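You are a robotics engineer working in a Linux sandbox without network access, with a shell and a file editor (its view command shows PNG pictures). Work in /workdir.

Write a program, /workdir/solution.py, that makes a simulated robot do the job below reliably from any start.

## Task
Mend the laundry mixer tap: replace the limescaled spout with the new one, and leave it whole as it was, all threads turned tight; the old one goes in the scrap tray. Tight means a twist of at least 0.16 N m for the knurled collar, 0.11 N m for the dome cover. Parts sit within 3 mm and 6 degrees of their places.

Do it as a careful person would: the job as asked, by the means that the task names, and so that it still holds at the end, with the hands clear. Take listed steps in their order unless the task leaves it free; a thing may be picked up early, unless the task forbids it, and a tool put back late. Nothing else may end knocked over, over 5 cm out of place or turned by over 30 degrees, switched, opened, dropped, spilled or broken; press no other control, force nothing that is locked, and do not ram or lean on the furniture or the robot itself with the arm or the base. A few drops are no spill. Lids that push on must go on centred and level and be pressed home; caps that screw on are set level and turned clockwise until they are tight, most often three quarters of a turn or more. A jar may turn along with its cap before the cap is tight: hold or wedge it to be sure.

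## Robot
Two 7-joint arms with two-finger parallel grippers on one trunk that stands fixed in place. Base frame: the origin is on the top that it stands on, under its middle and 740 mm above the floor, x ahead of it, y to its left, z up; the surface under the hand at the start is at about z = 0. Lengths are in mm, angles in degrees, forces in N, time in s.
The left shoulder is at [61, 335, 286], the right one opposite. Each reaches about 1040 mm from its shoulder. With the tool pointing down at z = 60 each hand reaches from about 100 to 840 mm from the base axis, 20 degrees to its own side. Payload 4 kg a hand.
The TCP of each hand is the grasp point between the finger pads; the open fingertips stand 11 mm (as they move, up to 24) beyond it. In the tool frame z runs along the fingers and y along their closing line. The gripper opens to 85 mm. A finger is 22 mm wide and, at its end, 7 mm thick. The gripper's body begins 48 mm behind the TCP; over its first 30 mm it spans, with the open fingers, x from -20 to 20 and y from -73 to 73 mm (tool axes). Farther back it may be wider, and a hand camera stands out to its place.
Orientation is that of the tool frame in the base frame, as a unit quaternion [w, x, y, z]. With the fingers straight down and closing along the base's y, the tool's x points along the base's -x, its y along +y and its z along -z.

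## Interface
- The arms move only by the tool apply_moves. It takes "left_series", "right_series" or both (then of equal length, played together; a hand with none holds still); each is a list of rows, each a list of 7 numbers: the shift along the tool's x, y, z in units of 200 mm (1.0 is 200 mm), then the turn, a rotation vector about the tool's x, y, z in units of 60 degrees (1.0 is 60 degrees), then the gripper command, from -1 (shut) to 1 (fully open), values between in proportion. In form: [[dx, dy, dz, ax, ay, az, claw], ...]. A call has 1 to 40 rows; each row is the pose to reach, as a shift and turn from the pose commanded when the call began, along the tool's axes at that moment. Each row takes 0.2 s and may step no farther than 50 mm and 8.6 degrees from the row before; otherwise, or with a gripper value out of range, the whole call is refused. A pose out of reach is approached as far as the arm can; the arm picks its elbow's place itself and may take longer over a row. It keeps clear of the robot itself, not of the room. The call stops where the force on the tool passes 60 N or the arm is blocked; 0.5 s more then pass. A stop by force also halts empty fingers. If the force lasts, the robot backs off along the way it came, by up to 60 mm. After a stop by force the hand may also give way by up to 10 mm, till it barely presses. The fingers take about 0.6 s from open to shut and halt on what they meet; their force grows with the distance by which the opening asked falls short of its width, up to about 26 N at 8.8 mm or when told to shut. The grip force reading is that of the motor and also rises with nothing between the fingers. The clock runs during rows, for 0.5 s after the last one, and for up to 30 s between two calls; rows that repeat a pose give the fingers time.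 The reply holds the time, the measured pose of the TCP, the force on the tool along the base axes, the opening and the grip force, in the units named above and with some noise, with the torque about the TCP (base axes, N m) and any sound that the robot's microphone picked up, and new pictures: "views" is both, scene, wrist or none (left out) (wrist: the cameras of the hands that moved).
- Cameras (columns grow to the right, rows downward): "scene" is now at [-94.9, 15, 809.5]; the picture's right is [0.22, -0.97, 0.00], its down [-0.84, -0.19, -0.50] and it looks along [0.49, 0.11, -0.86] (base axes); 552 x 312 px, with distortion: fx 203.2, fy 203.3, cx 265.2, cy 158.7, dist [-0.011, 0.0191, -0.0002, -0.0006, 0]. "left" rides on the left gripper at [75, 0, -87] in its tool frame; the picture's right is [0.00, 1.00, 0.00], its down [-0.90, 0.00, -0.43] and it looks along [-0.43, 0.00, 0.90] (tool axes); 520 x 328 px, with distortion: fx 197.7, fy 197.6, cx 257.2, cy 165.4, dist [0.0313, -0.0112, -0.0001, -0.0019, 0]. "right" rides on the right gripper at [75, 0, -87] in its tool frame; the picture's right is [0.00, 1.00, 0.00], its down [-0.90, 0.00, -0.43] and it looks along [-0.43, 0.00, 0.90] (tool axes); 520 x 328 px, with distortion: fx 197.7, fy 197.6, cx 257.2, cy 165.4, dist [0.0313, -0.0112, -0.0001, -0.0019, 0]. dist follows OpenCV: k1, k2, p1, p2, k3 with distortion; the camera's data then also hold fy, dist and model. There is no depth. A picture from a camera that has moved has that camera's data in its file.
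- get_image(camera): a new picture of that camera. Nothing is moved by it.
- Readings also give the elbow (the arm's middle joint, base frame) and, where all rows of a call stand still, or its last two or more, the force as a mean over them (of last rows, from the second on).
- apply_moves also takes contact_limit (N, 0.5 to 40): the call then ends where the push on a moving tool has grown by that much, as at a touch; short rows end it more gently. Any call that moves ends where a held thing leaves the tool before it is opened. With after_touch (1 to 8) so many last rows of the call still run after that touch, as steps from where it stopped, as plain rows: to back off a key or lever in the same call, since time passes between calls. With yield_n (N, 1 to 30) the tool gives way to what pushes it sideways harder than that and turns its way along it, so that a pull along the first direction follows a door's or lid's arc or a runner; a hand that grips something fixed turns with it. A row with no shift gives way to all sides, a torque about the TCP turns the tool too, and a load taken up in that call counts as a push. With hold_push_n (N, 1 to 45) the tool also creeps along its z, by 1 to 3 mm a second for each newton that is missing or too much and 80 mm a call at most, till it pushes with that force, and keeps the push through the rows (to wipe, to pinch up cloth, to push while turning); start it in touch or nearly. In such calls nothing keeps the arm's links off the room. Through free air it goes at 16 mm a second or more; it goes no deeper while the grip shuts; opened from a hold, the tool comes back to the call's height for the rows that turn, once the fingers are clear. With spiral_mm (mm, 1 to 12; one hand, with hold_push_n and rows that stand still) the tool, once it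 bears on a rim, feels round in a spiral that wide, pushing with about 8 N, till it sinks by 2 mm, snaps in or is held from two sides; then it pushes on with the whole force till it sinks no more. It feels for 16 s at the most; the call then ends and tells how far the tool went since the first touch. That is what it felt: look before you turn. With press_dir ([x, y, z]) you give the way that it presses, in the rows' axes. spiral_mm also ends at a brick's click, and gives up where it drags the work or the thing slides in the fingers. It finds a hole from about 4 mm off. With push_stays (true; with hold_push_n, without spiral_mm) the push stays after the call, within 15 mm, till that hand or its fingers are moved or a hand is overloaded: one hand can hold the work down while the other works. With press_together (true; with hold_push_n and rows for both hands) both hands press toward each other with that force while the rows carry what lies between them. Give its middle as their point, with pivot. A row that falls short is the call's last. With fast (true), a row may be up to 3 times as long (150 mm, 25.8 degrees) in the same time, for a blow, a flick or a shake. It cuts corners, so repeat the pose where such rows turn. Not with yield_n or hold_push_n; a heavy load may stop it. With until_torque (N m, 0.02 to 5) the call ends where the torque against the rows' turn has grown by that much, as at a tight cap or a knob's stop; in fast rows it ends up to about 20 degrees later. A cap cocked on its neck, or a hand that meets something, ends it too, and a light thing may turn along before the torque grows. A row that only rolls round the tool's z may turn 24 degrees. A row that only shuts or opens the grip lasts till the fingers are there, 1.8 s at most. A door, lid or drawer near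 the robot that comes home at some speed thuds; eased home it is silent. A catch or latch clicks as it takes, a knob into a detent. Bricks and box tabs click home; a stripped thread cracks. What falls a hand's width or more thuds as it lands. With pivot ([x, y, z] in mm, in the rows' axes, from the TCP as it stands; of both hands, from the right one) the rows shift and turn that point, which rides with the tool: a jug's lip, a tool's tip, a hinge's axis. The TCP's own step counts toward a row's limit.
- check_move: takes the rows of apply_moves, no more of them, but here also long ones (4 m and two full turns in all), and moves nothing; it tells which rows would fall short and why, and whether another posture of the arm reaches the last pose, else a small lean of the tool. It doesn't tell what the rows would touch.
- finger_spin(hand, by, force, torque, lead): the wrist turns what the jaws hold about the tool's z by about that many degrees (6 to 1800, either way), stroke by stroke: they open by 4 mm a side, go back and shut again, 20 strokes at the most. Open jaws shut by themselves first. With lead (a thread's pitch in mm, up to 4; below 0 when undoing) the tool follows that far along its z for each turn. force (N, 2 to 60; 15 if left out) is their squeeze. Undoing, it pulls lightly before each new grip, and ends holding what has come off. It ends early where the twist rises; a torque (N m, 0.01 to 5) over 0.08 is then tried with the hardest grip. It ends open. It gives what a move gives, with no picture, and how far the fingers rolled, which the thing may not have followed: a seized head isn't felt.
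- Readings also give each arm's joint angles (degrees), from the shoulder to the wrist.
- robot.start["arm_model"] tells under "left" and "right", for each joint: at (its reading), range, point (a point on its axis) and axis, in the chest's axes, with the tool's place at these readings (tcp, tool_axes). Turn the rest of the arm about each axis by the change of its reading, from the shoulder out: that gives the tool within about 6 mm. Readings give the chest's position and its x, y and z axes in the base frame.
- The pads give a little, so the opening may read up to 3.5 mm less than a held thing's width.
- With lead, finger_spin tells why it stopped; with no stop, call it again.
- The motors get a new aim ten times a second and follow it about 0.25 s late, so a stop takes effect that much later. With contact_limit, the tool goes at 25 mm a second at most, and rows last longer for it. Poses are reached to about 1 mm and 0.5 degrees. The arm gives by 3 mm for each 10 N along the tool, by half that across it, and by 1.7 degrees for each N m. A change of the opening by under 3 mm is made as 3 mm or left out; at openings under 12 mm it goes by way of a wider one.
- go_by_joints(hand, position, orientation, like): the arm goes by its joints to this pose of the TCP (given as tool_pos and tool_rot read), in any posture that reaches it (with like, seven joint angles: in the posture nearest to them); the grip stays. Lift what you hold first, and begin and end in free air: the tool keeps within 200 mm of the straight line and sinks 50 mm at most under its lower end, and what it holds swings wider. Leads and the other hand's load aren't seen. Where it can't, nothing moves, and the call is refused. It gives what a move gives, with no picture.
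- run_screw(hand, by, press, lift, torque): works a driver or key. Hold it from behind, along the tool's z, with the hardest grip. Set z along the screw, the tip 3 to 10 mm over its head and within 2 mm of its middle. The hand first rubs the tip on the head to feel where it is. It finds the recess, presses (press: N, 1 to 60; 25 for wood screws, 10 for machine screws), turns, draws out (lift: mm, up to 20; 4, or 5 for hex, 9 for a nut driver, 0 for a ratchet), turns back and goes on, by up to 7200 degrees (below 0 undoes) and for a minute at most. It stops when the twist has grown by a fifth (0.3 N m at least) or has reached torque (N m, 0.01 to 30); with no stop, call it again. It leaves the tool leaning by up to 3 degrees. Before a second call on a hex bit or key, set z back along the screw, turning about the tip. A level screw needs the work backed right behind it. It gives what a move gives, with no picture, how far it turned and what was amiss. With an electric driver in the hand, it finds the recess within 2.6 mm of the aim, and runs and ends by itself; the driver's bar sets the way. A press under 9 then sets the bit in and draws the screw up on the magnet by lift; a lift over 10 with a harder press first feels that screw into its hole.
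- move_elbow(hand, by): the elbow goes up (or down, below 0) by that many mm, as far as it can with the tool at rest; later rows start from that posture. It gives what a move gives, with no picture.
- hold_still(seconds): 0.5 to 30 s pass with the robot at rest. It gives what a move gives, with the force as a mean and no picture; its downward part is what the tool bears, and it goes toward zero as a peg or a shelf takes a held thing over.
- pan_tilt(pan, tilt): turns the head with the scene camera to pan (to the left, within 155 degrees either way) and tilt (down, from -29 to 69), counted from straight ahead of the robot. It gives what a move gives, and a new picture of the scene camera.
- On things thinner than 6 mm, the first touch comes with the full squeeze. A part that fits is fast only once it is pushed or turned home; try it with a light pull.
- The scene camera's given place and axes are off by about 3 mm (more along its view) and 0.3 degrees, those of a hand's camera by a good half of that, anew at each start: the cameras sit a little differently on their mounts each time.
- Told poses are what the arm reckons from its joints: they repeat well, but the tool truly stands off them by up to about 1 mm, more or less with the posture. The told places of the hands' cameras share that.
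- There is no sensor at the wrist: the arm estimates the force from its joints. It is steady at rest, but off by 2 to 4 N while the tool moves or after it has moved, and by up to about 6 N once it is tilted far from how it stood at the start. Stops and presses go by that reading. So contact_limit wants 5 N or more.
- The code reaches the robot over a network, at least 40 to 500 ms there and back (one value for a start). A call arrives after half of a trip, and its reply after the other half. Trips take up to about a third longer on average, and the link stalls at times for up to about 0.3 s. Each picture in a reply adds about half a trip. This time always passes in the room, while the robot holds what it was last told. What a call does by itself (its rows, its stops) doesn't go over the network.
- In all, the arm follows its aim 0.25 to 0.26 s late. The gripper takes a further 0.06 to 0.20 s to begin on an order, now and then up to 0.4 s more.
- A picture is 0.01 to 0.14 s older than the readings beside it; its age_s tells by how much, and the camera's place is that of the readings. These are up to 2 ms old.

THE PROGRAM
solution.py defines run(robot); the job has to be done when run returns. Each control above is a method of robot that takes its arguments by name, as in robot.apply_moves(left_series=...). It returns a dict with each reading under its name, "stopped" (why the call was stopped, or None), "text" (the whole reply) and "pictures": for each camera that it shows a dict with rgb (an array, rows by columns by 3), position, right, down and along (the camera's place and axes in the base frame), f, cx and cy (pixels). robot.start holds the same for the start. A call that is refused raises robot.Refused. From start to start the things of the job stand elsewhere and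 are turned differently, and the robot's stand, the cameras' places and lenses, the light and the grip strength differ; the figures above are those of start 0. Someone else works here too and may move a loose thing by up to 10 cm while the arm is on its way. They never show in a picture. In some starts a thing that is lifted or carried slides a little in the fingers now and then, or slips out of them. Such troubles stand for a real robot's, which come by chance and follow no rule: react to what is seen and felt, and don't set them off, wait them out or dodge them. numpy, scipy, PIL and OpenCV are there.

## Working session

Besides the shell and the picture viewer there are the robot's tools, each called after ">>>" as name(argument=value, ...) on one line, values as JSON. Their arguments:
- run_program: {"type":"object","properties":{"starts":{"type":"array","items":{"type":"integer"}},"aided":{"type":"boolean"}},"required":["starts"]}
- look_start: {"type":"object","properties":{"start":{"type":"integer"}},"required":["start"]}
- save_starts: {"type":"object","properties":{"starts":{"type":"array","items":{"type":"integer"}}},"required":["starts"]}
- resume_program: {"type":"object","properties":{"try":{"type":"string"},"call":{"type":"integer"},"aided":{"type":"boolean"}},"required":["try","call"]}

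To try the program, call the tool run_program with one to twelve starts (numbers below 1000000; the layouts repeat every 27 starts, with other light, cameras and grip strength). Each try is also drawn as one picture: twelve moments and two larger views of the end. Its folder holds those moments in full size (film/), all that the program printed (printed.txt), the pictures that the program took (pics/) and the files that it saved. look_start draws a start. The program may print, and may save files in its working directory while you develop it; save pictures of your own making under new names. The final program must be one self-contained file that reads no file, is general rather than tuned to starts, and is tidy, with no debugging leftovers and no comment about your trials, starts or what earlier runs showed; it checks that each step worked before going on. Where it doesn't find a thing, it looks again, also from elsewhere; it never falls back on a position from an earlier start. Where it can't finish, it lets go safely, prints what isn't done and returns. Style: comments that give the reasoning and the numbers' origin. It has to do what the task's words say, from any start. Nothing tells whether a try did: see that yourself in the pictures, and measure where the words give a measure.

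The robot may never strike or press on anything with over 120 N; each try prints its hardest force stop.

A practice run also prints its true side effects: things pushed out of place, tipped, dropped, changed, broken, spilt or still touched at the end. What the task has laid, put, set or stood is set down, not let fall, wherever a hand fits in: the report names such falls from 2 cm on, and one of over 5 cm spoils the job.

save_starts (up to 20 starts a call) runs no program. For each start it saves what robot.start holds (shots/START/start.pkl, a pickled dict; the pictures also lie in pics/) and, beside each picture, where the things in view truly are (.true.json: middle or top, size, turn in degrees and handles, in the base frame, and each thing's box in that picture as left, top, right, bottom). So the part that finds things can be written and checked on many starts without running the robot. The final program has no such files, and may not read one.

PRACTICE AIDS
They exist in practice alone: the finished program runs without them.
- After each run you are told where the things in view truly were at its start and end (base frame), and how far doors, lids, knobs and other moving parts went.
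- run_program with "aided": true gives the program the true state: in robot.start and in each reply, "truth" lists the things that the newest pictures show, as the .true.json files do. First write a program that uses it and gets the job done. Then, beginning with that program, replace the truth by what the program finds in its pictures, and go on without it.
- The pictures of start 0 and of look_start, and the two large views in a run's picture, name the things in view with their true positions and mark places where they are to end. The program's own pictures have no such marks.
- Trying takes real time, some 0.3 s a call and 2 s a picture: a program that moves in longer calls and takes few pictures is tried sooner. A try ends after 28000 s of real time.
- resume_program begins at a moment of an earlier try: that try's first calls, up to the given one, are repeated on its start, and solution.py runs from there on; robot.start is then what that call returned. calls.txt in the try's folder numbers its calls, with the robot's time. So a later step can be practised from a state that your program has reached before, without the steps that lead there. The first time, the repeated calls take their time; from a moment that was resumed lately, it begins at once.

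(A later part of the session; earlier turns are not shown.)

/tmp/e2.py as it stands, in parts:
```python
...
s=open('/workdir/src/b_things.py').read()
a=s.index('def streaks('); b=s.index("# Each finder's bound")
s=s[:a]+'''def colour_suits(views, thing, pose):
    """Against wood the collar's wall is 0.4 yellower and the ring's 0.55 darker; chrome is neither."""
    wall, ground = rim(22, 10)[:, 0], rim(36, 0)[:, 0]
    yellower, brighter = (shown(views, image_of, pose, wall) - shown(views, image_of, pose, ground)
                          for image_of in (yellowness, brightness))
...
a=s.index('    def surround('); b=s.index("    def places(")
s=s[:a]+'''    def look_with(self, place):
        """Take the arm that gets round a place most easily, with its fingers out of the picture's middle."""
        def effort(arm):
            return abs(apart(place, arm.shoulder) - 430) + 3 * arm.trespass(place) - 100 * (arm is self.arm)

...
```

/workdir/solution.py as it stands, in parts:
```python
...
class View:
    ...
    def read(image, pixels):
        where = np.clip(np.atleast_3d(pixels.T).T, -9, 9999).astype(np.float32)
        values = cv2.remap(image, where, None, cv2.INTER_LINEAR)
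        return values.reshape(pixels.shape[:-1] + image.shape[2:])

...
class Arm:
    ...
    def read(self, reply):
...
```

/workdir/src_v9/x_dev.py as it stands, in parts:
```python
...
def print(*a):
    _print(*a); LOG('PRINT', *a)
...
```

```bash
cd /workdir && sed -n 1230,1620p solution.py
```

```text
                raise Trouble("the fingers lost it")
        raise Trouble("it does not come off its thread")

    def take_off(self, part):
        """Tells whether the part was on the tap."""
        arm = self.use(self.worker)
        if part is not HANDLE:
            self.sight_stem()
        tool = self.grip_on_tap(part, -60 * bool(part.turns))
        arm.travel(tool.raised_to(CLEAR_Z))
        arm.jaws(part.width + PLAY)
        if not self.take(tool, part.width):
            return False
        if part.turns:
            self.unscrew(part)
        if part is HANDLE:      # its snap lets go at up to 19 N, within a few mm
            arm.move(arm.aim + 12 * UP, step=1)
        self.lift(part, part.grip, STEM_TOP + 20 + part.grip_z)
        return True

    def remove(self, part):
        if part not in self.laid:
            if not self.take_off(part):
                raise Lost("the fingers did not find it on the tap", self.tap.p)
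            self.laid[part] = self.lay_down()

    def pick_up(self, part):
        _, arm, tool = self.approach(part, self.laid[part])
        self.use(arm)
        self.sight_stem()
        arm.jaws(part.width + PLAY)
        arm.travel(camera_over(tool.p, part.grip_z + 90, tool.heading))
        pose = self.look_at(part)
        tool = pose @ part.grip if part.length else hand(at(pose.p, part.grip_z), tool.heading)
        arm.go(tool.shifted(90 * UP))
        arm.go(tool.shifted(45 * UP))
        if apart(self.look_at(part).p, pose.p) > 5 or not self.take(tool, part.width):
            raise Lost("the fingers did not find it", pose.p)
        self.lift(part, part.grip, part.grip_z + 20)

    def tighten(self, part):
        """Clockwise in strokes of a third of a turn, till two of them have met 0.3 N m, about twice what is asked.

        A moving arm's reading is rough, so a stop by torque is only the cue to go on in small steps. At rest
        it is still off by up to 0.3 N m, so the twist is taken as what the reading falls by when the jaws open.
        """
        arm, start, idle, proofs = self.arm, self.arm.heading, 0.0, 0
        for stroke in range(3 * part.turns + 10):
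            z = part.seat + part.grip_z + max(0.0, (part.turns - stroke / 3) * PITCH)
            arm.move(at(self.tap.p, z), start, turn=12, step=10)
            arm.lift_elbow()
            if not arm.grasp(part.width):
                raise Trouble("the fingers lost it")
            resists = arm.move(at(self.tap.p, z - PITCH / 3), start - 120, turn=12, step=10, until_torque=0.3)
            for _ in range(10 * bool(resists)):
                arm.move(heading=arm.heading - 4)
                if arm.moment[2] > idle + 0.42 or arm.heading < start - 140:    # weak pads slip at about 0.45
                    break
            loaded = arm.moment[2]
            arm.jaws(part.width + 14)
            idle = arm.moment[2]
            proofs += bool(resists and loaded - idle > 0.3)
            if proofs == 2:
                break
        if stroke < 3 * part.turns - 2:
            raise Trouble("it jammed before the end of its thread")
        return proofs > 0

    def press_home(self):
        """The handle snaps on at about 23 N, more than the pads hold by friction: press with the shut fingers."""
        arm = self.arm
        arm.rise(CLEAR_Z)
        arm.jaws(0)
        arm.line_up(hand(at(self.tap.p, 235), arm.heading))
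        arm.lower(210)
        for _ in range(14):
            if "snap" in arm.text or arm.force[2] > 40:
                break
            arm.move(arm.aim - 1.5 * UP)
        snapped = "snap" in arm.text
        arm.rise(LOOK_Z)
        arm.jaws(85)
        if not snapped:
            raise Trouble("it did not snap on")

    def refit(self, part):
        self.remove(part)       # after a failed attempt it is still on the tap
        self.pick_up(part)
        tool, high = self.grip_on_tap(part, 60 * bool(part.turns)), STEM_TOP + 20 + part.grip_z
        self.arm.travel(tool.raised_to(high), z=high)
        self.arm.line_up(tool.raised_to(high - 11))
        gap = self.slide_on(part, part.grip, tool.p[2] + part.turns * PITCH)
        sunk = part is COLLAR and gap < -3      # upside down it slides past its 4 mm of thread
        if part.turns and (sunk or not self.tighten(part)):
            self.inverted = part is COLLAR
            raise Lost("it does not take the thread", self.tap.p)
        if part is HANDLE:
            self.press_home()

    # ---- the spouts

    def plan_spout(self, source, goals):
        """The arm, grip and goal for carrying a spout with the least strain that the robot confirms."""
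        options = []
        for arm, roll, goal in itertools.product(self.arms, range(-24, 25, 6), goals):
            start, end = source @ tube_grip(roll), goal @ tube_grip(roll)
            route = [start.raised_to(SPOUT_Z), start, start.raised_to(SPOUT_Z), end.raised_to(SPOUT_Z), end]
            cost = max(arm.strain(pose) for pose in route) + abs(roll) / 12 - 0.3 * (arm is self.arm)
            options.append((cost, arm, roll, goal, route))
        for cost, arm, roll, goal, route in sorted(options, key=lambda option: option[0]):
            if np.isfinite(cost) and self.use(arm).reaches(route):
                self.sight_stem()
                return tube_grip(roll), goal
        self.unfit.append(footprint(NEW_SPOUT, source))
        raise Lost("neither arm can carry it from where it lies", source.p)

    def take_spout(self, spout, grip):
        """From where it lies, or else off the tap, and up till its sleeve is clear of the stem."""
        arm, pose = self.arm, self.laid.get(spout) or self.on_tap(spout)
        arm.jaws(50)
        arm.travel((pose @ grip).raised_to(SPOUT_Z), z=SPOUT_Z)
        if spout in self.laid:
            arm.go((self.look_at(spout) @ grip).shifted(80 * UP))
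            pose = self.look_at(spout)
        if not self.take(pose @ grip, spout.width, lead=35):
            raise Lost("the fingers did not find it", pose.p)
        self.lift(spout, grip, SPOUT_Z - 15)

    def in_tray(self):
        """The old spout as it lies by itself, with its middle in the tray's middle, either way round."""
        rest = OLD_SPOUT.rests()[0].shifted([-85, 0, 0])
        return [self.tray @ Pose.level(0 * UP, end) @ rest for end in (0, 180)]

    def scrap(self, spout):
        grip, goal = self.plan_spout(self.laid.get(spout) or self.on_tap(spout), self.in_tray())
        arm = self.arm
        self.take_spout(spout, grip)
        arm.travel((goal @ grip).raised_to(SPOUT_Z), z=SPOUT_Z)
        self.tray = find_tray([arm.look(), next(self.overviews())], self.tray.p, 130) or self.tray
        goal = min(self.in_tray(), key=lambda pose: abs(wrap(pose.heading - goal.heading)))
        tool = goal @ grip
        arm.travel(tool.shifted(45 * UP), z=SPOUT_Z)
        gap = arm.lower(tool.p[2] - 15) - tool.p[2]
        if gap > 2 * SLIDE:
            self.tray = find_tray([arm.look(), next(self.overviews())], self.tray.p, 130) or self.tray
            raise Trouble("it met something above the tray's floor")
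        arm.jaws(45)
        self.load, self.laid[spout] = None, goal
        arm.rise(CLEAR_Z)
        self.tray = self.hunt("scrap tray", find_tray, self.tray.p)
        if max(Block(self.tray, -135, 135, 80, 0).distance(goal.place([[-24, 0, 0], [182, 0, 40]]))) > 0:
            raise Lost("it does not lie in the tray", goal.p)

    def held_spout(self, grip):
        """The grip as it truly is, from the sleeve's rims in the hand's camera: the spout may have slid and tilted."""
        view, expected = self.arm.look(), self.arm.pose @ grip.inverse()
        rests = [flat(expected.p[2] + dz) for dz in range(-12, 7, 2)]
        _, pose = search([view], sleeve_outline, expected.p, 6, rests, cell=0.5)[0]
        pose, support, _ = fit([view], sleeve_outline, Pose(pose.p, expected.R), [1, 1, 2, 0, 0, 0])
        if support < 0.45:
            return grip
        _, foot = search([view], bore_outline, pose.p, 7, [flat(pose.p[2])], cell=0.5)[0]
        foot, support, _ = fit([view], bore_outline, foot, [1, 1, 4, 0, 0, 0])
        if support > 0.65:      # a rolled hand does not see down the bore
            top = pose.place(SLEEVE * UP)
            R = turned(np.degrees(np.cross(pose.R[:, 2], at(top - foot.p, SLEEVE) / SLEEVE))) @ pose.R
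            pose = Pose(top - SLEEVE * R[:, 2], R)
        return pose.inverse() @ self.arm.pose

    def fit_spout(self, spout):
        if spout not in self.laid:
            raise Lost("it is still on the tap from a failed attempt", self.tap.p)
        grip, _ = self.plan_spout(self.laid[spout], [self.on_tap(spout)])
        self.take_spout(spout, grip)
        seat = self.on_tap(spout)
        self.arm.travel((seat @ grip).raised_to(SPOUT_Z), z=SPOUT_Z)
        grip = self.held_spout(grip)
        self.arm.line_up(seat.raised_to(STEM_TOP - 10) @ grip)
        self.slide_on(spout, grip, (seat @ grip).p[2])
        self.arm.rise(CLEAR_Z)
        self.straighten(spout, feel=True)       # had it only tipped in the fingers, its tube would not be there

    def straighten(self, spout, feel=False):
        """Turning the collar drags the spout round, and 2.2 degrees already put its middle 3 mm out of place.

        Jaws that shut where the tube belongs swing it back there, by up to 10 degrees at a time.
        """
        arm, seat = self.use(self.worker), self.on_tap(spout)
        grips = [hand(spout.pinch + 9 * UP, end) for end in (0, 180)]
        grip = min(grips, key=lambda grip: arm.strain(seat @ grip))
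        for allowed in (-1, 3, 3, 3) if feel else (0.5, 0.5, 1, 1, 1.5, 1.5, 1.5):
            arm.jaws(85)
            arm.travel(camera_over(seat.place([60, 0, 0]), CLEAR_Z, (seat @ grip).heading))
            headings = seat.heading + np.arange(-45, 45, 0.5)
            score, pose = search([arm.look()], tube_outline, seat.p, 0, [seat.rest], headings)[0]
            off = round(wrap(pose.heading - seat.heading), 1) * (score > 0.55)
            if score > 0.55 and abs(off) <= allowed:
                return
            tool = seat.spun(off - np.clip(off, -10, 10)) @ grip
            arm.go(tool.raised_to(CLEAR_Z))
            if not self.take(tool, spout.width, lead=35):
                raise Trouble("the fingers did not find its tube")
        raise Trouble("it does not stay straight")

    def finish(self, handle):
        """These two go together, since a handle that falls may knock the spout round again."""
        self.remove(handle)
        self.straighten(NEW_SPOUT)
        self.refit(handle)

    # ---- things that have strayed

    def borne(self, thing, pose):
        """Whether it could rest so: in a plain lie on the free table, or else on or against something."""
        points = pose.place(thing.outline(pose.R.T @ [0, 1e4, 1e4])[:, 0])
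        tops = [block.top for block in self.blocks() if block.distance(points).min() < 10]
        return pose.p[2] - thing.depth(pose.R) < max(tops) + 10 if tops else bool(thing.lie(pose))

    def in_reach(self, p):
        """Whether a hand could get at a place, if need be leaning outward. The trunk and the fence are not."""
        return p[0] > 50 and apart(p, 0) > 90 and min(apart(p, arm.shoulder) for arm in self.arms) < 775

    def sightings(self, views, thing, centre, close):
        """Poses in which the pictures may show a thing, as (merit, pose), the likeliest first.

        The merit is the support, less the support that the untouched scene gave to the same pose: so the
        leaflet's drawings and the tray's corners do not count. The other loose things are left out.
        """
        known = [pose.place(np.outer(np.linspace(0, 1.4, 8), other.pinch)) for other, pose in self.laid.items()]
        known = np.concatenate(known + [np.array([self.tap.p, self.stand.p])[:2 * (thing in PARTS)]])
        headings, cell = (range(0, 360, 5), 3.0) if thing.length else (range(0, 360, 45), 2.0)
        radius, rests = (50, thing.any_rests(5)) if close else (170, thing.any_rests(3))    # heights show more close by
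        found, reaches = [], (5, 4, 3, 2, 1.5, 1.5)
        for _, pose in search(views, thing.outline, centre, radius, rests, headings, cell, min(5, 150 // len(rests))):
            ends = pose.place([0 * UP, thing.pinch])
            if thing is NEW_SPOUT and Block(self.tray, -135, 135, 80, 0).distance(ends).max() < 30:
                continue        # that is the old one
            if self.in_reach(ends[1]) and (apart(ends[:, None], known) > 18).all():
                ground = PLATE_TOP * (pose.p[2] > 25 and self.blocks()[0].distance(ends).max() == 0)
                if not thing.lie(pose, ground):
                    pose = fit(views, thing.outline, pose, [4, 4, 6, 7, 7, 4], reaches=reaches)[0]
                lie = thing.lie(pose, ground)
                if lie:
                    pose = Pose.level(at(pose.p, 0), pose.heading) @ lie
                    pose = fit(views, thing.outline, pose, [4, 4, 0, 0, 0, 4], reaches=reaches)[0]
                merit = thing.support(views, pose, end_hidden=thing not in PARTS and apart(pose.p, self.tap.p) < 12)
                merit *= 1 if colour_suits(views, thing, pose) else 0.7
                if apart(pose.p, self.homes).min() > 18:
                    merit -= max(0, thing.support(self.before, pose) - 0.15)
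                merit += 0.08 * bool(lie) - 0.2 * (not self.borne(thing, pose))
                merit -= 0.1 * sum(apart(pose.p, miss) < 20 for miss, _, _ in self.misses)
                found.append((merit, pose))
        found.sort(key=lambda option: -option[0])
        return found

    def close_looks(self, thing, pose, middle):
        """From both sides, at 30 degrees and as low as there is room: upside down, a spout differs only in heights."""
        arm, blocks, views = self.look_with(middle), self.blocks() + [footprint(thing, pose)], []
        for turn in sorted(wrap(pose.heading + np.array([-120, -60, 60, 120]) - arm.bearing(middle))):
            heading = arm.bearing(middle) + np.clip(turn, -150, 150)
            for z in (150, 200, 250, LOOK_Z):
                tool = arm.within_reach(camera_over(middle + 0.55 * (z + 87) * along(heading), z, heading))
                if min(block.room(tool.p, tool.R, 85 - PLAY) for block in blocks) > 25:
                    break
            with contextlib.suppress(Trouble):
                arm.travel(tool, LOOK_Z)
            views.append(arm.look())
        return views

    def seek(self, thing, near):
        """Look from place to place, and at each likely sighting again from as low as there is room.

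        From close by, a thing in full view has a merit of over 0.5. One that is half hidden has no
        more than a chance likeness may have, so it is only believed if nothing better shows anywhere.
        """
        examined, doubtful = [], [(0.35, None)]
        for place in self.places(near):
            for merit, pose in self.sightings(self.surround(place), thing, place, close=False)[:3]:
                middle = pose.place(thing.middle)
                if merit < 0.33 or any(apart(middle, other) < 35 for other in examined):
                    continue
                examined.append(middle)
                for merit, pose in self.sightings(self.close_looks(thing, pose, middle), thing, middle, close=True)[:1]:
                    if merit > 0.5:
                        return pose
                    doubtful.append((merit - apart(pose.p, near) / 4000, pose))
        _, pose = best(doubtful)
        if pose is None:
            raise Lost("cannot find it", self.tap.p)
        return pose

    def pinch(self, thing, pose, overturned):
        """Take a thing as it lies, from above or leaning away from what stands near, as deep as its ground allows."""
        ground = pose.p[2] - thing.depth(pose.R)
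        blocks = [block for block in self.blocks() if block.top > ground + 8]
        any_way = not thing.length and abs(pose.R[2, 2]) > 0.97
        turns, holds, options = range(0, 360, 10 if any_way else 180), thing.holds(overturned), []
        for turn, lean, (point, width, slack) in itertools.product(turns, (0, -12, 12), holds):
            R, spun = tool_axes(pose.heading + turn, (0, lean, 0)), pose.spun(turn * any_way)
            tool = Pose(spun.place(point) - (tip_length(width) - 12) * R[:, 2], R)
            tips = tool.place([[0, side * (width + PLAY) / 2, 25] for side in (-1, 1)])
            rooms = np.array([block.room(tool.p, R, width) for block in blocks])
            crowding = np.maximum(12 - rooms, 0).sum() + 4 * np.maximum(-rooms, 0).sum()
            for arm in self.arms:
                cost = crowding + (abs(lean) + apart(point, holds[0][0])) / 3
                cost += 4 * arm.strain(tool) - 2 * (arm is self.arm)
                for _, other, missed in self.misses:
                    cost += 10 * (arm is other) + 40 * (apart(tips[:, None], missed).min() < 12)
                options.append((-cost, arm, tool, tips, spun, width, slack))
        merit, arm, tool, tips, pose, width, slack = best(options)
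        self.misses.append((pose.p, arm, tips))     # till it has worked
        if not np.isfinite(merit):
            raise Trouble("neither arm reaches it")
        self.use(arm).jaws(width + slack + PLAY - 3.5)
        arm.travel(arm.reachable(tool.raised_to(LOOK_Z)), z=LOOK_Z)
        if apart(arm.aim, tool.p) > 1:
            arm.go(tool.shifted(60 * UP))
        growth = tip_length(width) - tip_length(arm.opening) + 1.5      # the fingers reach farther as they shut
        arm.lower(tool.p[2] + 25, step=5)
        down = arm.lower(tool.p[2] - growth) < tool.p[2] + 15
        arm.move(arm.aim + growth * UP)
        if not (down and arm.grasp(width, slack)):
            raise Trouble("the fingers did not find it")
        on_tap = apart(pose.p, self.tap.p) < 30
        self.lift(thing, pose.inverse() @ arm.pose, arm.aim[2] + (STEM_TOP + 10 - ground if on_tap else 50))
        self.misses = []

    def hand_over(self):
        """Set an overturned thing upright: the other hand takes it by its top, high over the table's middle."""
        giver, (thing, _, pinch) = self.arm, self.load
        taker, grip = self.arms[giver is self.arms[0]], thing.grip
        half = np.arccos(np.clip(pinch.R[:, 2] @ grip.R[:, 2], -1, 1)) / 2      # each hand leans in by that much
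        ways = [[0, -arm.sign * np.sin(half), -np.cos(half)] for arm in (giver, taker)]
        R = Rotation.align_vectors([*ways, [1, 0, 0]], [pinch.R[:, 2], grip.R[:, 2], pinch.R[:, 0]],
                                   weights=[1, 1, 0.001])[0].as_matrix()
        meeting = Pose(np.array([400, 0, 450]) - R @ (pinch.p + grip.p) / 2, R)
        self.park(giver)
        taker.jaws(thing.width + PLAY)
        for arm, tool in ((taker, meeting @ grip), (giver, meeting @ pinch)):
            arm.swing(tool.shifted(-110 * tool.R[:, 2]))
        giver.move((meeting @ pinch).p, step=15)
        goal = giver.pose @ pinch.inverse() @ grip
        taken = not taker.move(goal.p, step=4, contact_limit=10) and taker.grasp(thing.width)
        if taken:
            self.arm, self.load, self.inverted = taker, (thing, thing.rests()[0], grip), False
        leaver = giver if taken else taker
        leaver.jaws(leaver.opening + PLAY)
        leaver.move(leaver.aim - 110 * leaver.R[:, 2], step=15)
        self.park(leaver)
        self.park(self.arm)

    def recover(self, thing):
        """Find a thing that has strayed, and get it to lie upright where there is room to take it for work."""
        self.laid.pop(thing, None)
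        if thing in PARTS and apart(self.stray, self.tap.p) < 150:      # chrome on chrome is better felt than seen
            if self.take_off(thing):
                self.stray = self.lay_down().p
            self.let_go()
        for _ in range(6):
            pose = self.seek(thing, self.stray)
            self.stray, lie = pose.p, thing.lie(pose)
            if lie and self.inverted:
                lie = Pose(thing.height * UP, turned([180, 0, 0]))
                pose = pose @ lie
            upright, overturned = lie and lie.tilt < 45, lie and lie.tilt > 45
            way = np.linspace(pose.p, self.tap.p, 12)
            free = self.clutter.distance(way).min() > 40 and all(spot.distance(pose.p) > 0 for spot in self.unfit)
            on_stand = pose.p[2] > 15       # no other upright lie is that high
            as_before = on_stand and apart(pose.p, self.stand.p) < 15
            if upright and free and (as_before or self.approach(thing, pose)[0] > 3):
                self.laid[thing], self.stray, self.misses, self.unfit = pose, None, [], []
                if on_stand:
                    self.stand = pose
                return
            self.pinch(thing, pose, overturned)
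            if overturned:
                self.hand_over()
            else:
                self.unfit.append(footprint(thing, pose))
            self.stray = self.lay_down(over=Clutter.top).p
        raise Trouble("cannot get it to lie upright")


def run(robot):
    job = Job(robot)
    steps = job.steps()
    while steps and job.insist(*steps[0][1:]):
        steps.pop(0)
    job.withdraw()
    print("Not done: " + "; ".join(step[0] for step in steps) if steps else "The tap is mended.")
```

```bash
cd /workdir && python -m pyflakes solution.py; grep -n 'LOG\|DEV\|truth\|open(' solution.py; md5sum solution.py
```

```text
4dcfa4ac8f11c982cd82cfdf9527b58c  solution.py
python3.13: No module named pyflakes
```

>>> run_program(starts=[1012,1013,1014,1015,1016,1017,1018,1019,1020,1021,1022,1023], aided=false)

```text
start 1012: the program ran to its end; ended at 919 s after 481 calls; force stops 0; side effects: none; picture: runs/047_start1012/film.png
truly, at the start (base frame, mm): new spout middle [273.0, -266.0, 59.0], turned -61.0 degrees; glide ring middle [369.0, 0.0, 134.0], turned -90.0 degrees; knurled collar middle [370.0, 0.0, 145.0], turned -90.0 degrees; dome cover middle [370.0, 0.0, 160.0], turned -90.0 degrees; tap handle middle [332.0, 0.0, 190.0], turned -90.0 degrees; limescaled spout middle [291.0, 0.0, 117.0], turned -90.0 degrees; mixer scrap top [318.0, 281.0, 4.0], turned -97.0 degrees
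truly, at the end (base frame, mm): new spout middle [292.0, 0.0, 118.0], turned -90.0 degrees; glide ring middle [371.0, 0.0, 135.0], turned 149.0 degrees; knurled collar middle [370.0, 0.0, 145.0], turned 32.0 degrees; dome cover middle [370.0, 0.0, 160.0], turned 44.0 degrees; tap handle middle [332.0, -1.0, 190.0], turned -89.0 degrees; limescaled spout middle [322.0, 279.0, 31.0], turned -95.0 degrees; mixer scrap top [318.0, 281.0, 4.0], turned -97.0 degrees; spout stand middle [282.0, -261.0, 24.0], turned -61.0 degrees; scrap tray middle [318.0, 281.0, 14.0], turned -97.0 degrees
glide ring: it no longer lies where it was
The tap is mended.

start 1013: the program ran to its end; ended at 879 s after 495 calls; force stops 0; side effects: none; picture: runs/047_start1013/film.png
truly, at the start (base frame, mm): new spout middle [320.0, -278.0, 59.0], turned -59.0 degrees; glide ring middle [369.0, 0.0, 134.0], turned -90.0 degrees; knurled collar middle [370.0, 0.0, 145.0], turned -90.0 degrees; dome cover middle [370.0, 0.0, 160.0], turned -90.0 degrees; tap handle middle [332.0, 0.0, 190.0], turned -90.0 degrees; limescaled spout middle [291.0, 0.0, 117.0], turned -90.0 degrees; mixer scrap top [296.0, 319.0, 4.0], turned -72.0 degrees; spout stand middle [329.0, -273.0, 24.0], turned -59.0 degrees; leaflet middle [641.0, -210.0, 133.0], turned -81.0 degrees
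truly, at the end (base frame, mm): new spout middle [292.0, -1.0, 118.0], turned -90.0 degrees; glide ring middle [371.0, 0.0, 135.0], turned -91.0 degrees; knurled collar middle [370.0, 0.0, 145.0], turned 13.0 degrees; dome cover middle [370.0, 0.0, 160.0], turned -32.0 degrees; tap handle middle [332.0, 0.0, 190.0], turned -90.0 degrees; limescaled spout middle [297.0, 320.0, 31.0], turned 108.0 degrees; mixer scrap top [296.0, 319.0, 4.0], turned -72.0 degrees; scrap tray middle [296.0, 319.0, 14.0], turned -72.0 degrees; spout stand middle [329.0, -273.0, 24.0], turned -59.0 degrees
The tap is mended.

start 1014: the program ran to its end; ended at 810 s after 449 calls; force stops 0; side effects: none; picture: runs/047_start1014/film.png
truly, at the start (base frame, mm): new spout middle [222.0, -115.0, 59.0], turned -89.0 degrees; glide ring middle [269.0, 50.0, 134.0], turned -90.0 degrees; knurled collar middle [270.0, 50.0, 145.0], turned -90.0 degrees; dome cover middle [270.0, 50.0, 160.0], turned -90.0 degrees; tap handle middle [232.0, 50.0, 190.0], turned -90.0 degrees; limescaled spout middle [191.0, 50.0, 117.0], turned -90.0 degrees; mixer scrap top [306.0, 315.0, 4.0], turned -117.0 degrees; leaflet middle [485.0, -173.0, 133.0], turned -87.0 degrees; scrap tray middle [306.0, 315.0, 14.0], turned -117.0 degrees
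truly, at the end (base frame, mm): new spout middle [192.0, 50.0, 118.0], turned -90.0 degrees; glide ring middle [271.0, 50.0, 135.0], turned 179.0 degrees; knurled collar middle [270.0, 50.0, 145.0], turned 80.0 degrees; dome cover middle [270.0, 50.0, 160.0], turned -14.0 degrees; tap handle middle [232.0, 50.0, 190.0], turned -90.0 degrees; limescaled spout middle [302.0, 317.0, 31.0], turned 63.0 degrees; mixer scrap top [306.0, 315.0, 4.0], turned -117.0 degrees; scrap tray middle [306.0, 315.0, 14.0], turned -117.0 degrees
handle: it slipped out of the fingers
The tap is mended.

start 1015: the program ran to its end; ended at 772 s after 451 calls; force stops 0; side effects: none; picture: runs/047_start1015/film.png
truly, at the start (base frame, mm): new spout middle [298.0, -248.0, 59.0], turned -110.0 degrees; glide ring middle [419.0, -50.0, 134.0], turned -90.0 degrees; knurled collar middle [420.0, -50.0, 145.0], turned -90.0 degrees; dome cover middle [420.0, -50.0, 160.0], turned -90.0 degrees; tap handle middle [382.0, -50.0, 190.0], turned -90.0 degrees; limescaled spout middle [341.0, -50.0, 117.0], turned -90.0 degrees; mixer scrap top [328.0, 240.0, 4.0], turned -96.0 degrees; scrap tray middle [328.0, 240.0, 14.0], turned -96.0 degrees
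truly, at the end (base frame, mm): new spout middle [342.0, -51.0, 118.0], turned -90.0 degrees; glide ring middle [421.0, -50.0, 134.0], turned -92.0 degrees; knurled collar middle [420.0, -50.0, 145.0], turned -46.0 degrees; dome cover middle [420.0, -50.0, 160.0], turned -75.0 degrees; tap handle middle [382.0, -50.0, 190.0], turned -91.0 degrees; limescaled spout middle [330.0, 239.0, 31.0], turned -96.0 degrees; mixer scrap top [328.0, 240.0, 4.0], turned -96.0 degrees; spout stand middle [308.0, -252.0, 24.0], turned -110.0 degrees
The tap is mended.

start 1016: the program ran to its end; ended at 868 s after 490 calls; force stops 0; side effects: none; picture: runs/047_start1016/film.png
truly, at the start (base frame, mm): new spout middle [227.0, -397.0, 59.0], turned -80.0 degrees; glide ring middle [369.0, -150.0, 134.0], turned -90.0 degrees; knurled collar middle [370.0, -150.0, 145.0], turned -90.0 degrees; dome cover middle [370.0, -150.0, 160.0], turned -90.0 degrees; tap handle middle [332.0, -150.0, 190.0], turned -90.0 degrees; limescaled spout middle [291.0, -150.0, 117.0], turned -90.0 degrees; mixer scrap top [216.0, 121.0, 4.0], turned -103.0 degrees; leaflet middle [559.0, -489.0, 133.0], turned -84.0 degrees
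truly, at the end (base frame, mm): new spout middle [292.0, -150.0, 118.0], turned -90.0 degrees; glide ring middle [371.0, -150.0, 135.0], turned -93.0 degrees; knurled collar middle [370.0, -150.0, 145.0], turned 176.0 degrees; dome cover middle [370.0, -150.0, 160.0], turned 134.0 degrees; tap handle middle [332.0, -150.0, 190.0], turned -90.0 degrees; limescaled spout middle [214.0, 122.0, 31.0], turned -105.0 degrees; mixer scrap top [216.0, 121.0, 4.0], turned -103.0 degrees; spout stand middle [237.0, -395.0, 24.0], turned -80.0 degrees; leaflet middle [559.0, -489.0, 133.0], turned -84.0 degrees
The tap is mended.

start 1017: the program ran to its end; ended at 728 s after 419 calls; force stops 0; side effects: none; picture: runs/047_start1017/film.png
truly, at the start (base frame, mm): new spout middle [223.0, -171.0, 59.0], turned -86.0 degrees; glide ring middle [319.0, 50.0, 134.0], turned -90.0 degrees; knurled collar middle [320.0, 50.0, 145.0], turned -90.0 degrees; dome cover middle [320.0, 50.0, 160.0], turned -90.0 degrees; tap handle middle [282.0, 50.0, 190.0], turned -90.0 degrees; limescaled spout middle [241.0, 50.0, 117.0], turned -90.0 degrees; mixer scrap top [308.0, 365.0, 4.0], turned -114.0 degrees; leaflet middle [520.0, -219.0, 133.0], turned -107.0 degrees; scrap tray middle [308.0, 365.0, 14.0], turned -114.0 degrees; spout stand middle [234.0, -170.0, 24.0], turned -86.0 degrees
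truly, at the end (base frame, mm): new spout middle [242.0, 50.0, 118.0], turned -91.0 degrees; glide ring middle [321.0, 50.0, 135.0], turned -31.0 degrees; knurled collar middle [320.0, 50.0, 145.0], turned 28.0 degrees; dome cover middle [320.0, 50.0, 160.0], turned 28.0 degrees; tap handle middle [282.0, 50.0, 190.0], turned -90.0 degrees; limescaled spout middle [300.0, 361.0, 31.0], turned 66.0 degrees; mixer scrap top [308.0, 365.0, 4.0], turned -114.0 degrees; scrap tray middle [308.0, 365.0, 14.0], turned -114.0 degrees
The tap is mended.

start 1018: the program ran to its end; ended at 781 s after 437 calls; force stops 0; side effects: none; picture: runs/047_start1018/film.png
truly, at the start (base frame, mm): new spout middle [345.0, -291.0, 59.0], turned -89.0 degrees; glide ring middle [369.0, -100.0, 134.0], turned -90.0 degrees; knurled collar middle [370.0, -100.0, 145.0], turned -90.0 degrees; dome cover middle [370.0, -100.0, 160.0], turned -90.0 degrees; tap handle middle [332.0, -100.0, 190.0], turned -90.0 degrees; limescaled spout middle [291.0, -100.0, 117.0], turned -90.0 degrees; mixer scrap top [264.0, 123.0, 4.0], turned -77.0 degrees; spout stand middle [355.0, -290.0, 24.0], turned -89.0 degrees; scrap tray middle [264.0, 123.0, 14.0], turned -77.0 degrees
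truly, at the end (base frame, mm): new spout middle [292.0, -99.0, 118.0], turned -91.0 degrees; glide ring middle [370.0, -100.0, 135.0], turned -121.0 degrees; knurled collar middle [370.0, -100.0, 145.0], turned -160.0 degrees; dome cover middle [370.0, -100.0, 160.0], turned -104.0 degrees; tap handle middle [332.0, -100.0, 190.0], turned -90.0 degrees; limescaled spout middle [268.0, 122.0, 31.0], turned -75.0 degrees; mixer scrap top [264.0, 123.0, 4.0], turned -77.0 degrees; spout stand middle [355.0, -290.0, 24.0], turned -89.0 degrees
The tap is mended.

start 1019: the program ran to its end; ended at 975 s after 475 calls; force stops 0; side effects: none; picture: runs/047_start1019/film.png
truly, at the start (base frame, mm): new spout middle [336.0, -310.0, 59.0], turned -71.0 degrees; glide ring middle [319.0, -50.0, 134.0], turned -90.0 degrees; knurled collar middle [320.0, -50.0, 145.0], turned -90.0 degrees; dome cover middle [320.0, -50.0, 160.0], turned -90.0 degrees; tap handle middle [282.0, -50.0, 190.0], turned -90.0 degrees; limescaled spout middle [241.0, -50.0, 117.0], turned -90.0 degrees; mixer scrap top [339.0, 237.0, 4.0], turned -72.0 degrees; spout stand middle [346.0, -307.0, 24.0], turned -71.0 degrees
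truly, at the end (base frame, mm): new spout middle [242.0, -50.0, 118.0], turned -90.0 degrees; glide ring middle [320.0, -51.0, 134.0], turned -146.0 degrees; knurled collar middle [320.0, -50.0, 145.0], turned 3.0 degrees; dome cover middle [320.0, -50.0, 160.0], turned -94.0 degrees; tap handle middle [282.0, -51.0, 190.0], turned -89.0 degrees; limescaled spout middle [341.0, 237.0, 31.0], turned -72.0 degrees; mixer scrap top [339.0, 237.0, 4.0], turned -72.0 degrees; spout stand middle [346.0, -307.0, 24.0], turned -71.0 degrees
handle: it slipped out of the fingers
The tap is mended.

start 1020: the program ran to its end; ended at 837 s after 445 calls; force stops 0; side effects: none; picture: runs/047_start1020/film.png
truly, at the start (base frame, mm): new spout middle [239.0, -275.0, 59.0], turned -72.0 degrees; glide ring middle [419.0, -50.0, 134.0], turned -90.0 degrees; knurled collar middle [420.0, -50.0, 145.0], turned -90.0 degrees; dome cover middle [420.0, -50.0, 160.0], turned -90.0 degrees; tap handle middle [382.0, -50.0, 190.0], turned -90.0 degrees; limescaled spout middle [341.0, -50.0, 117.0], turned -90.0 degrees; mixer scrap top [512.0, 244.0, 4.0], turned -82.0 degrees; spout stand middle [249.0, -272.0, 24.0], turned -72.0 degrees
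truly, at the end (base frame, mm): new spout middle [342.0, -50.0, 118.0], turned -90.0 degrees; glide ring middle [420.0, -50.0, 135.0], turned -32.0 degrees; knurled collar middle [420.0, -50.0, 145.0], turned 83.0 degrees; dome cover middle [420.0, -50.0, 160.0], turned -75.0 degrees; tap handle middle [382.0, -50.0, 190.0], turned -90.0 degrees; limescaled spout middle [517.0, 238.0, 31.0], turned -81.0 degrees; mixer scrap top [512.0, 244.0, 4.0], turned -82.0 degrees; spout stand middle [249.0, -272.0, 24.0], turned -72.0 degrees
The tap is mended.

start 1021: the program ran to its end; ended at 1020 s after 503 calls; force stops 0; side effects: none; picture: runs/047_start1021/film.png
truly, at the start (base frame, mm): new spout middle [406.0, -376.0, 59.0], turned -83.0 degrees; glide ring middle [369.0, -100.0, 134.0], turned -90.0 degrees; knurled collar middle [370.0, -100.0, 145.0], turned -90.0 degrees; dome cover middle [370.0, -100.0, 160.0], turned -90.0 degrees; tap handle middle [332.0, -100.0, 190.0], turned -90.0 degrees; limescaled spout middle [291.0, -100.0, 117.0], turned -90.0 degrees; mixer scrap top [241.0, 127.0, 4.0], turned -104.0 degrees; spout stand middle [417.0, -375.0, 24.0], turned -83.0 degrees
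truly, at the end (base frame, mm): new spout middle [292.0, -100.0, 118.0], turned -90.0 degrees; glide ring middle [370.0, -100.0, 135.0], turned 149.0 degrees; knurled collar middle [370.0, -100.0, 145.0], turned 5.0 degrees; dome cover middle [370.0, -100.0, 160.0], turned -152.0 degrees; tap handle middle [332.0, -101.0, 190.0], turned -88.0 degrees; limescaled spout middle [238.0, 127.0, 31.0], turned -105.0 degrees; mixer scrap top [241.0, 127.0, 4.0], turned -104.0 degrees; spout stand middle [417.0, -375.0, 24.0], turned -83.0 degrees
handle: it no longer lies where it was
The tap is mended.

start 1022: the program ran to its end; ended at 791 s after 459 calls; force stops 0; side effects: none; picture: runs/047_start1022/film.png
truly, at the start (base frame, mm): new spout middle [295.0, -303.0, 59.0], turned -67.0 degrees; glide ring middle [419.0, -50.0, 134.0], turned -90.0 degrees; knurled collar middle [420.0, -50.0, 145.0], turned -90.0 degrees; dome cover middle [420.0, -50.0, 160.0], turned -90.0 degrees; tap handle middle [382.0, -50.0, 190.0], turned -90.0 degrees; limescaled spout middle [341.0, -50.0, 117.0], turned -90.0 degrees; mixer scrap top [505.0, 261.0, 4.0], turned -97.0 degrees; scrap tray middle [505.0, 261.0, 14.0], turned -97.0 degrees
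truly, at the end (base frame, mm): new spout middle [342.0, -50.0, 118.0], turned -90.0 degrees; glide ring middle [420.0, -50.0, 134.0], turned -151.0 degrees; knurled collar middle [420.0, -50.0, 145.0], turned 38.0 degrees; dome cover middle [420.0, -50.0, 160.0], turned 144.0 degrees; tap handle middle [382.0, -50.0, 190.0], turned -90.0 degrees; limescaled spout middle [512.0, 263.0, 31.0], turned -96.0 degrees; mixer scrap top [505.0, 261.0, 4.0], turned -97.0 degrees; spout stand middle [305.0, -299.0, 24.0], turned -67.0 degrees
The tap is mended.

start 1023: the program ran to its end; ended at 859 s after 458 calls; force stops 0; side effects: none; picture: runs/047_start1023/film.png
truly, at the start (base frame, mm): new spout middle [246.0, -183.0, 59.0], turned -95.0 degrees; glide ring middle [419.0, 50.0, 134.0], turned -90.0 degrees; knurled collar middle [420.0, 50.0, 145.0], turned -90.0 degrees; dome cover middle [420.0, 50.0, 160.0], turned -90.0 degrees; tap handle middle [382.0, 50.0, 190.0], turned -90.0 degrees; limescaled spout middle [341.0, 50.0, 117.0], turned -90.0 degrees; mixer scrap top [292.0, 286.0, 4.0], turned -106.0 degrees; spout stand middle [256.0, -184.0, 24.0], turned -95.0 degrees
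truly, at the end (base frame, mm): new spout middle [342.0, 50.0, 118.0], turned -90.0 degrees; glide ring middle [420.0, 50.0, 135.0], turned -91.0 degrees; knurled collar middle [420.0, 50.0, 145.0], turned -165.0 degrees; dome cover middle [420.0, 50.0, 160.0], turned -145.0 degrees; tap handle middle [382.0, 50.0, 190.0], turned -90.0 degrees; limescaled spout middle [293.0, 286.0, 31.0], turned -105.0 degrees; mixer scrap top [292.0, 286.0, 4.0], turned -106.0 degrees; scrap tray middle [292.0, 286.0, 14.0], turned -106.0 degrees
collar: it no longer lies where it was
The tap is mended.
```

View /workdir/runs/047_start1014/film.png

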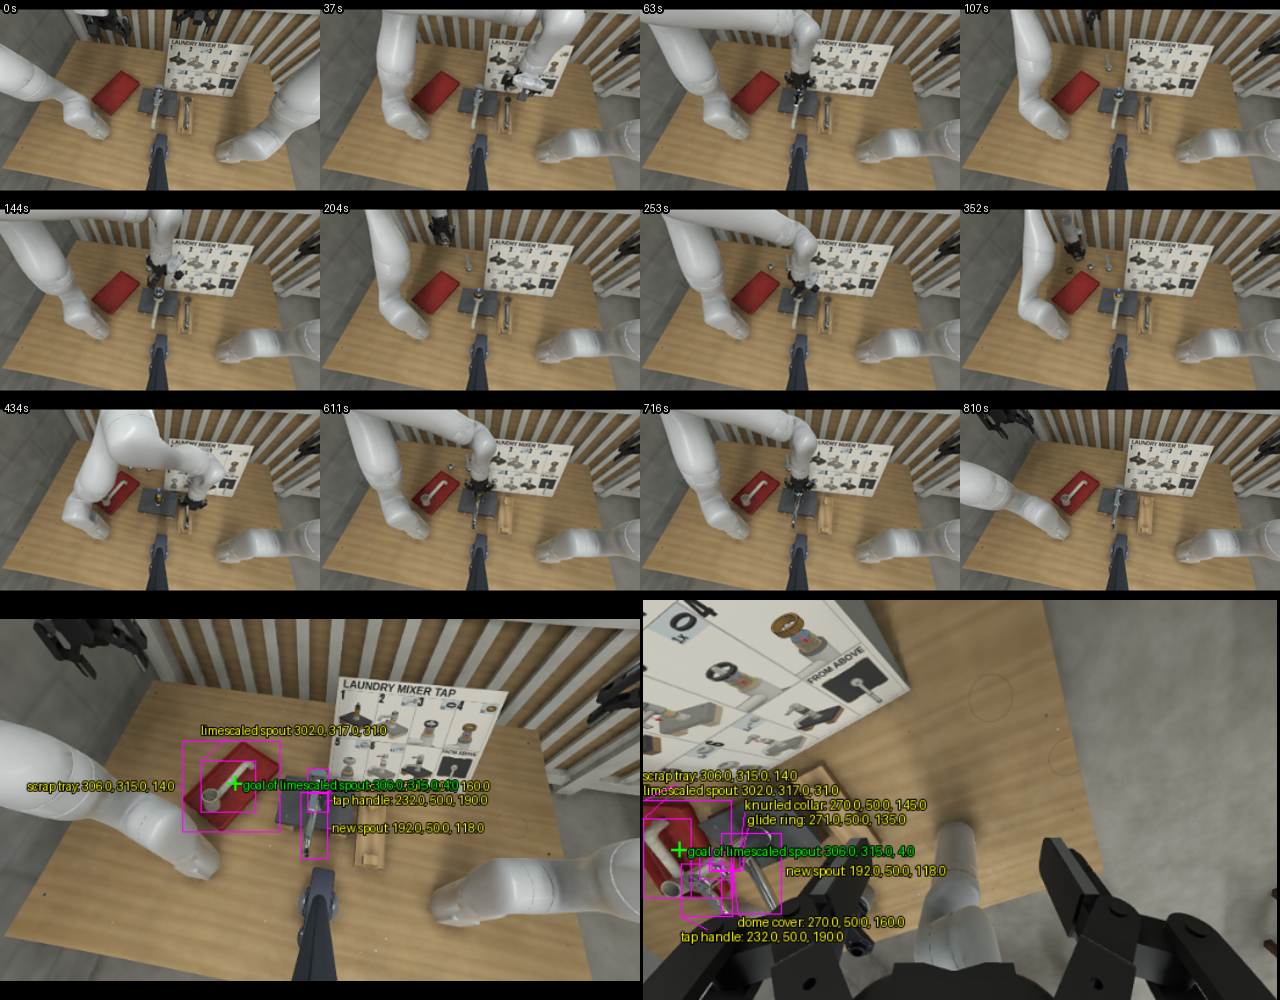

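```bash
cd /workdir && ls runs/047_start1014 && head -5 runs/047_start1014/calls.txt | cut -c1-400 && grep -n until_torque runs/047_start1014/calls.txt | cut -c1-300 | head -30; cat tools/raw.py | head -40
```

```text
calls.txt
film
film.png
pics
printed.txt
solution.py
1 4.8 s apply_moves
2 7.0 s apply_moves
3 7.8 s apply_moves
4 12.6 s apply_moves
5 14.7 s apply_moves
"""pictures of a run without the recorder"""
import json,glob,cv2,numpy as np
def rawpics(run):
    out=[]
    for j in glob.glob(f'/workdir/runs/{run}/pics/*.json'):
        d=json.load(open(j)); n,cam=j.split('/')[-1][:-5].split('_')[:2]
        d.update(n=int(n),cam=cam,path=j[:-5]+'.png',where=''); out.append(d)
    return sorted(out,key=lambda d:d['n'])
def load(d):
    d=dict(d); d['rgb']=cv2.imread(d['path'])[:,:,::-1].copy(); return d
```

```bash
cd /workdir && cat src/x_check.py src/x_torque.py src/x_resume.py mk; cat > /tmp/unused.py <<'E'
import ast,re,collections
src=open('/workdir/solution.py').read(); t=ast.parse(src)
words=collections.Counter(re.findall(r'[A-Za-z_]\w*',src))
for n in ast.walk(t):
    if isinstance(n,(ast.FunctionDef,ast.ClassDef)) and words[n.name]<2 and not n.name.startswith('__'): print('unused def',n.name)
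for n in t.body:
    if isinstance(n,ast.Assign):
        for x in ast.walk(n):
            if isinstance(x,ast.Name) and isinstance(x.ctx,ast.Store) and words[x.id]<2: print('unused const',x.id)
for f in ast.walk(t):
    if isinstance(f,ast.FunctionDef):
        st={x.id for x in ast.walk(f) if isinstance(x,ast.Name) and isinstance(x.ctx,ast.Store)}|{a.arg for a in f.args.args}
        ld={x.id for x in ast.walk(f) if isinstance(x,ast.Name) and isinstance(x.ctx,ast.Load)}
        u=[s for s in st-ld if not s.startswith('_') and s!='self']
        if u: print(f.name,u)
E
python /tmp/unused.py; grep -n -i 'start [0-9]\|trial\|run [0-9]\|batch\|earlier' solution.py
```

```text
def run(robot):
    L, R = Arm(robot, 'left'), Arm(robot, 'right')
    R.travel([300,-440,420], R.bearing([300,-440]), z=420)
    L.travel([300,440,420], L.bearing([300,440]), z=420)
    def chk(arm, route):
        R0 = tool_axes(arm.heading, arm.lean); rows=[]; h0=arm.heading; p0=arm.aim
        for p,h,l in route:
            p=np.array(p,float); n=int(abs(h-h0)//60)+1
            for k in range(1,n+1):
                rows.append([*(R0.T @ (p0+(p-p0)*k/n - arm.aim) / 200), *(rotvec_of(R0.T @ tool_axes(h0+(h-h0)*k/n, l)) / 60), arm.claw])
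            h0=h;p0=p
        r=robot.check_move(**{arm.side+'_series':rows})
        print(len(rows), {k:v for k,v in r.items()})
    z=(0,0,0)
    chk(L,[((557,239,250),98,z),((557,239,70),98,z),((557,239,250),98,z),((350,74,250),135,z),((350,74,128),135,z)])
    chk(L,[((557,239,250),98,z),((557,239,70),98,z),((557,239,250),98,z),((350,74,250),-225,z),((350,74,128),-225,z)])
    chk(R,[((557,239,250),98,z),((557,239,70),98,z)])
    chk(L,[((211,-211,250),-65,z),((211,-211,40),-65,z)])
    chk(R,[((211,-211,250),-65,z),((211,-211,40),-65,z)])
def run(robot):
    robot = Rec(robot)
    j = Job(robot); j.survey()
    arm = j.arms[1]; j.arm = arm; j.taps['right'] = j.tap
    c, spots = j.choose_spots(arm)
    def probe(part, steps):
        for d in steps:
            arm.move(heading=arm.heading + d, step=10, turn=6)
            m0 = arm.moment[2]
            arm._play([(arm.aim, arm.heading, arm.lean)] * 4); m1 = arm.moment[2]
            r = robot.hold_still(seconds=0.5); m2 = r['right_moment'][2]
            P = true_pose(j.eyes.look(arm), NAMES[part.name])
            LOG('T', part.name, 'cmd %.1f hand %.1f part %s z %s  Mz %.2f %.2f %.2f w %.1f' % (wrap(arm.heading), arm.pose.heading, P.info['yaw'], P.info['centre'][2], m0, m1, m2, arm.opening))
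    j.take_off(HANDLE); j.lay_down(HANDLE, spots['handle'])
    for part in (DOME, COLLAR):
        grip = j.over_tap(part.seat + part.grip_z, arm.bearing(j.tap.p))
        arm.travel(grip.raised_to(250)); arm.jaws(66); j.reach_down(grip); arm.grasp(part.width)
        probe(part, [0, 2, 2, 2, 4, 5, 5, 10, 10, 20, -20, -10, -10, -5, -5, -4, -3, -3, -3, -3, -3, -3, -3, -3, 3, 3, 3, 3, 5, 5])
        arm.jaws(66)
        if part is DOME:
            j.take_off(DOME); j.lay_down(DOME, spots['dome cover'])
def run(robot):
    robot = Rec(robot)
    job = Job(robot); job.insist(job.survey, None)
    job.tap = Pose.level(job.tap.p, job.tap.heading + 180 * (abs(wrap(job.tap.heading - TAP_HEADING)) > 90))
    job.stray = np.array(STRAY, float)
    try: LOG('RESULT', job.insist(job.remove, THING))
    except SystemError: pass
    LOG('END t', robot.last['t'], 'cpu %.0f' % (_time.process_time() - robot.t0))
TAP_HEADING, STRAY, THING = 180, (440, -60, 0), HANDLE
#!/bin/bash
cd /workdir; cat src/a_head.py src/b_view.py src/b_things.py src/c_arm.py src/d_job.py src/z_rec.py src/x_dev.py "$@" > solution.py; python -c "
import ast;ast.parse(open('/workdir/solution.py').read())"
unused def run
```

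```bash
cd /workdir && cp solution.py final_v9.py && cat src/x_dev.py src/x_limit.py src/x_giveup.py src/z_rec.py
```

```text
NAMES = {'handle': 'tap handle', 'dome cover': 'dome cover', 'collar': 'knurled collar', 'glide ring': 'glide ring', 'old spout': 'limescaled spout'}
MIDS = {'tap handle': (38, 0, 19.5), 'new spout': (78, 0, 39), 'limescaled spout': (78, 0, 39), 'dome cover': (0, 0, 9), 'knurled collar': (0, 0, 6), 'glide ring': (0, 0, 4)}
def true_pose(rep, name):
    for t in rep.get('truth') or []:
        if t['name'] == name:
            c = np.array(t.get('centre', t.get('top')), float); d = t['yaw'] - 90
            R = turned(d * UP)
            if 'spout' in name or 'handle' in name: R = R @ turned([0, t['tilt'], 0])
            P = Pose(c - R @ MIDS.get(name, (0, 0, 4)), R); P.info = t
            return P
Pose.__repr__ = lambda s: '(%.1f %.1f %.1f h%.1f)' % (*s.p, s.heading)
def DEV(job, name, pose=None):
    if not job.robot.start.get('truth'): return
    name = NAMES.get(name, name)
    P = true_pose(job.robot.get_image(camera=job.arm.side), name)
    if P is None: P = true_pose(job.robot.get_image(camera='scene'), name)
    if P is None: return LOG('TRUE', name, None)
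    if pose is not None:
        return LOG('TRUE', name, P.info['centre'], 'tilt', P.info['tilt'], 'ERR', np.round(pose.place(MIDS[name]) - P.info['centre'], 1), round(pose.tilt - P.info['tilt']))
    tap = true_pose(job.robot.start, 'dome cover'); h = true_pose(job.robot.start, 'tap handle').heading
    LOG('TRUE', name, np.round(P.p - at(tap.p, 0), 1), 'turn', round(wrap(P.heading - h), 1), 'tilt', P.info['tilt'])
_run, _print = run, print
def print(*a):
    _print(*a); LOG('PRINT', *a)
def run(robot):
    robot = Rec(robot)
    for n in ('dome cover', 'tap handle', 'new spout', 'mixer scrap'): LOG('TRUE', n, true_pose(robot.start, n))
    try: _run(robot)
    except Exception:
        import traceback; LOG('CRASH', traceback.format_exc()); raise
    LOG('END t', robot.last['t'], 'cpu %.0f' % (_time.process_time() - robot.t0))
_LOG0 = LOG
def LOG(*a):
    _LOG0(*a)
    if str(a[0]).startswith('#%d ' % MAXCALLS): raise SystemError('call limit')
MAXCALLS = 330
_seek = Job.seek
def _limited(job, thing, near):
    try: return _seek(job, thing, near)
    except Lost:
        LOG('GIVEUP'); DEV(job, thing.name, flat(0)); raise KeyError('give up')
Job.seek = _limited
_run1 = run
def run(robot):
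    try: _run1(robot)
    except KeyError: _print('gave up')
import pickle as _pk, sys as _sys, time as _time, os as _os
_LOG = open('log.txt', 'w')
def LOG(*a):
    _LOG.write(' '.join(map(str, a)) + '\n'); _LOG.flush()
class Rec:
    def __init__(s, robot):
        s._r = robot; s.start = robot.start; s.Refused = robot.Refused; s.n = 0; s.last = robot.start; s.t0 = _time.process_time()
        _os.makedirs('rec', exist_ok=True)
        _pk.dump(dict(robot.start), open('start.pkl', 'wb'))
        s.f = open('pics.pkl', 'wb')
    def __getattr__(s, name):
        f = getattr(s._r, name)
        def call(**kw):
            rep = f(**kw); s.n += 1
            fr = _sys._getframe(1); st = []
            while fr and len(st) < 6 and fr.f_code.co_name not in ('run', '<module>'):
                if fr.f_code.co_name not in ('_play', '<lambda>', '<listcomp>'): st.append(fr.f_code.co_name)
                fr = fr.f_back
            where = '<'.join(st[:4])
            if 'left_tool_pos' in rep: s.last = rep
            for cam, pic in (rep.get('pictures') or {}).items():
                d = dict(pic); ok, enc = cv2.imencode('.png', np.ascontiguousarray(d['rgb'])); d['rgb'] = enc
                d.update(n=s.n, cam=cam, where=where, truth=rep.get('truth'), state={k: v for k, v in s.last.items() if k not in ('pictures', 'truth', 'text', 'arm_model')})
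                _pk.dump(d, s.f); s.f.flush()
            if name == 'get_image':
                LOG('#%d pic %s %s' % (s.n, kw['camera'], where)); return rep
            if name == 'check_move':
                LOG('#%d check %s' % (s.n, rep['text'][:300])); return rep
            side = kw.get('hand') or ('left' if 'left_series' in kw else 'right')
            w, x, y, z = rep[side + '_tool_rot']; R = Rotation.from_quat([x, y, z, w]).as_matrix()
            extra = [l[:200] for l in rep['text'].split('\n') if not l.startswith(('left_', 'right_', 'chest', 'head ', 't:', 'left joints', 'right joints'))]
            f1 = lambda v: ' '.join('%.1f' % x for x in v)
            LOG('#%d t%.0f %s %s p %s h %.1f tl %s F %s Mz %.2f w %.1f g %.0f J %s' % (s.n, rep['t'], side[0], where, f1(rep[side + '_tool_pos']), heading_of(R[:, 0]), f1(np.degrees(R[:2, 2])), f1(rep[side + '_ft_force']), rep[side + '_moment'][2], rep[side + '_opening'], rep[side + '_gripper_force'], ' '.join('%.0f' % j for j in rep[side + '_joint angles'])), *extra)
            return rep
        return call
```

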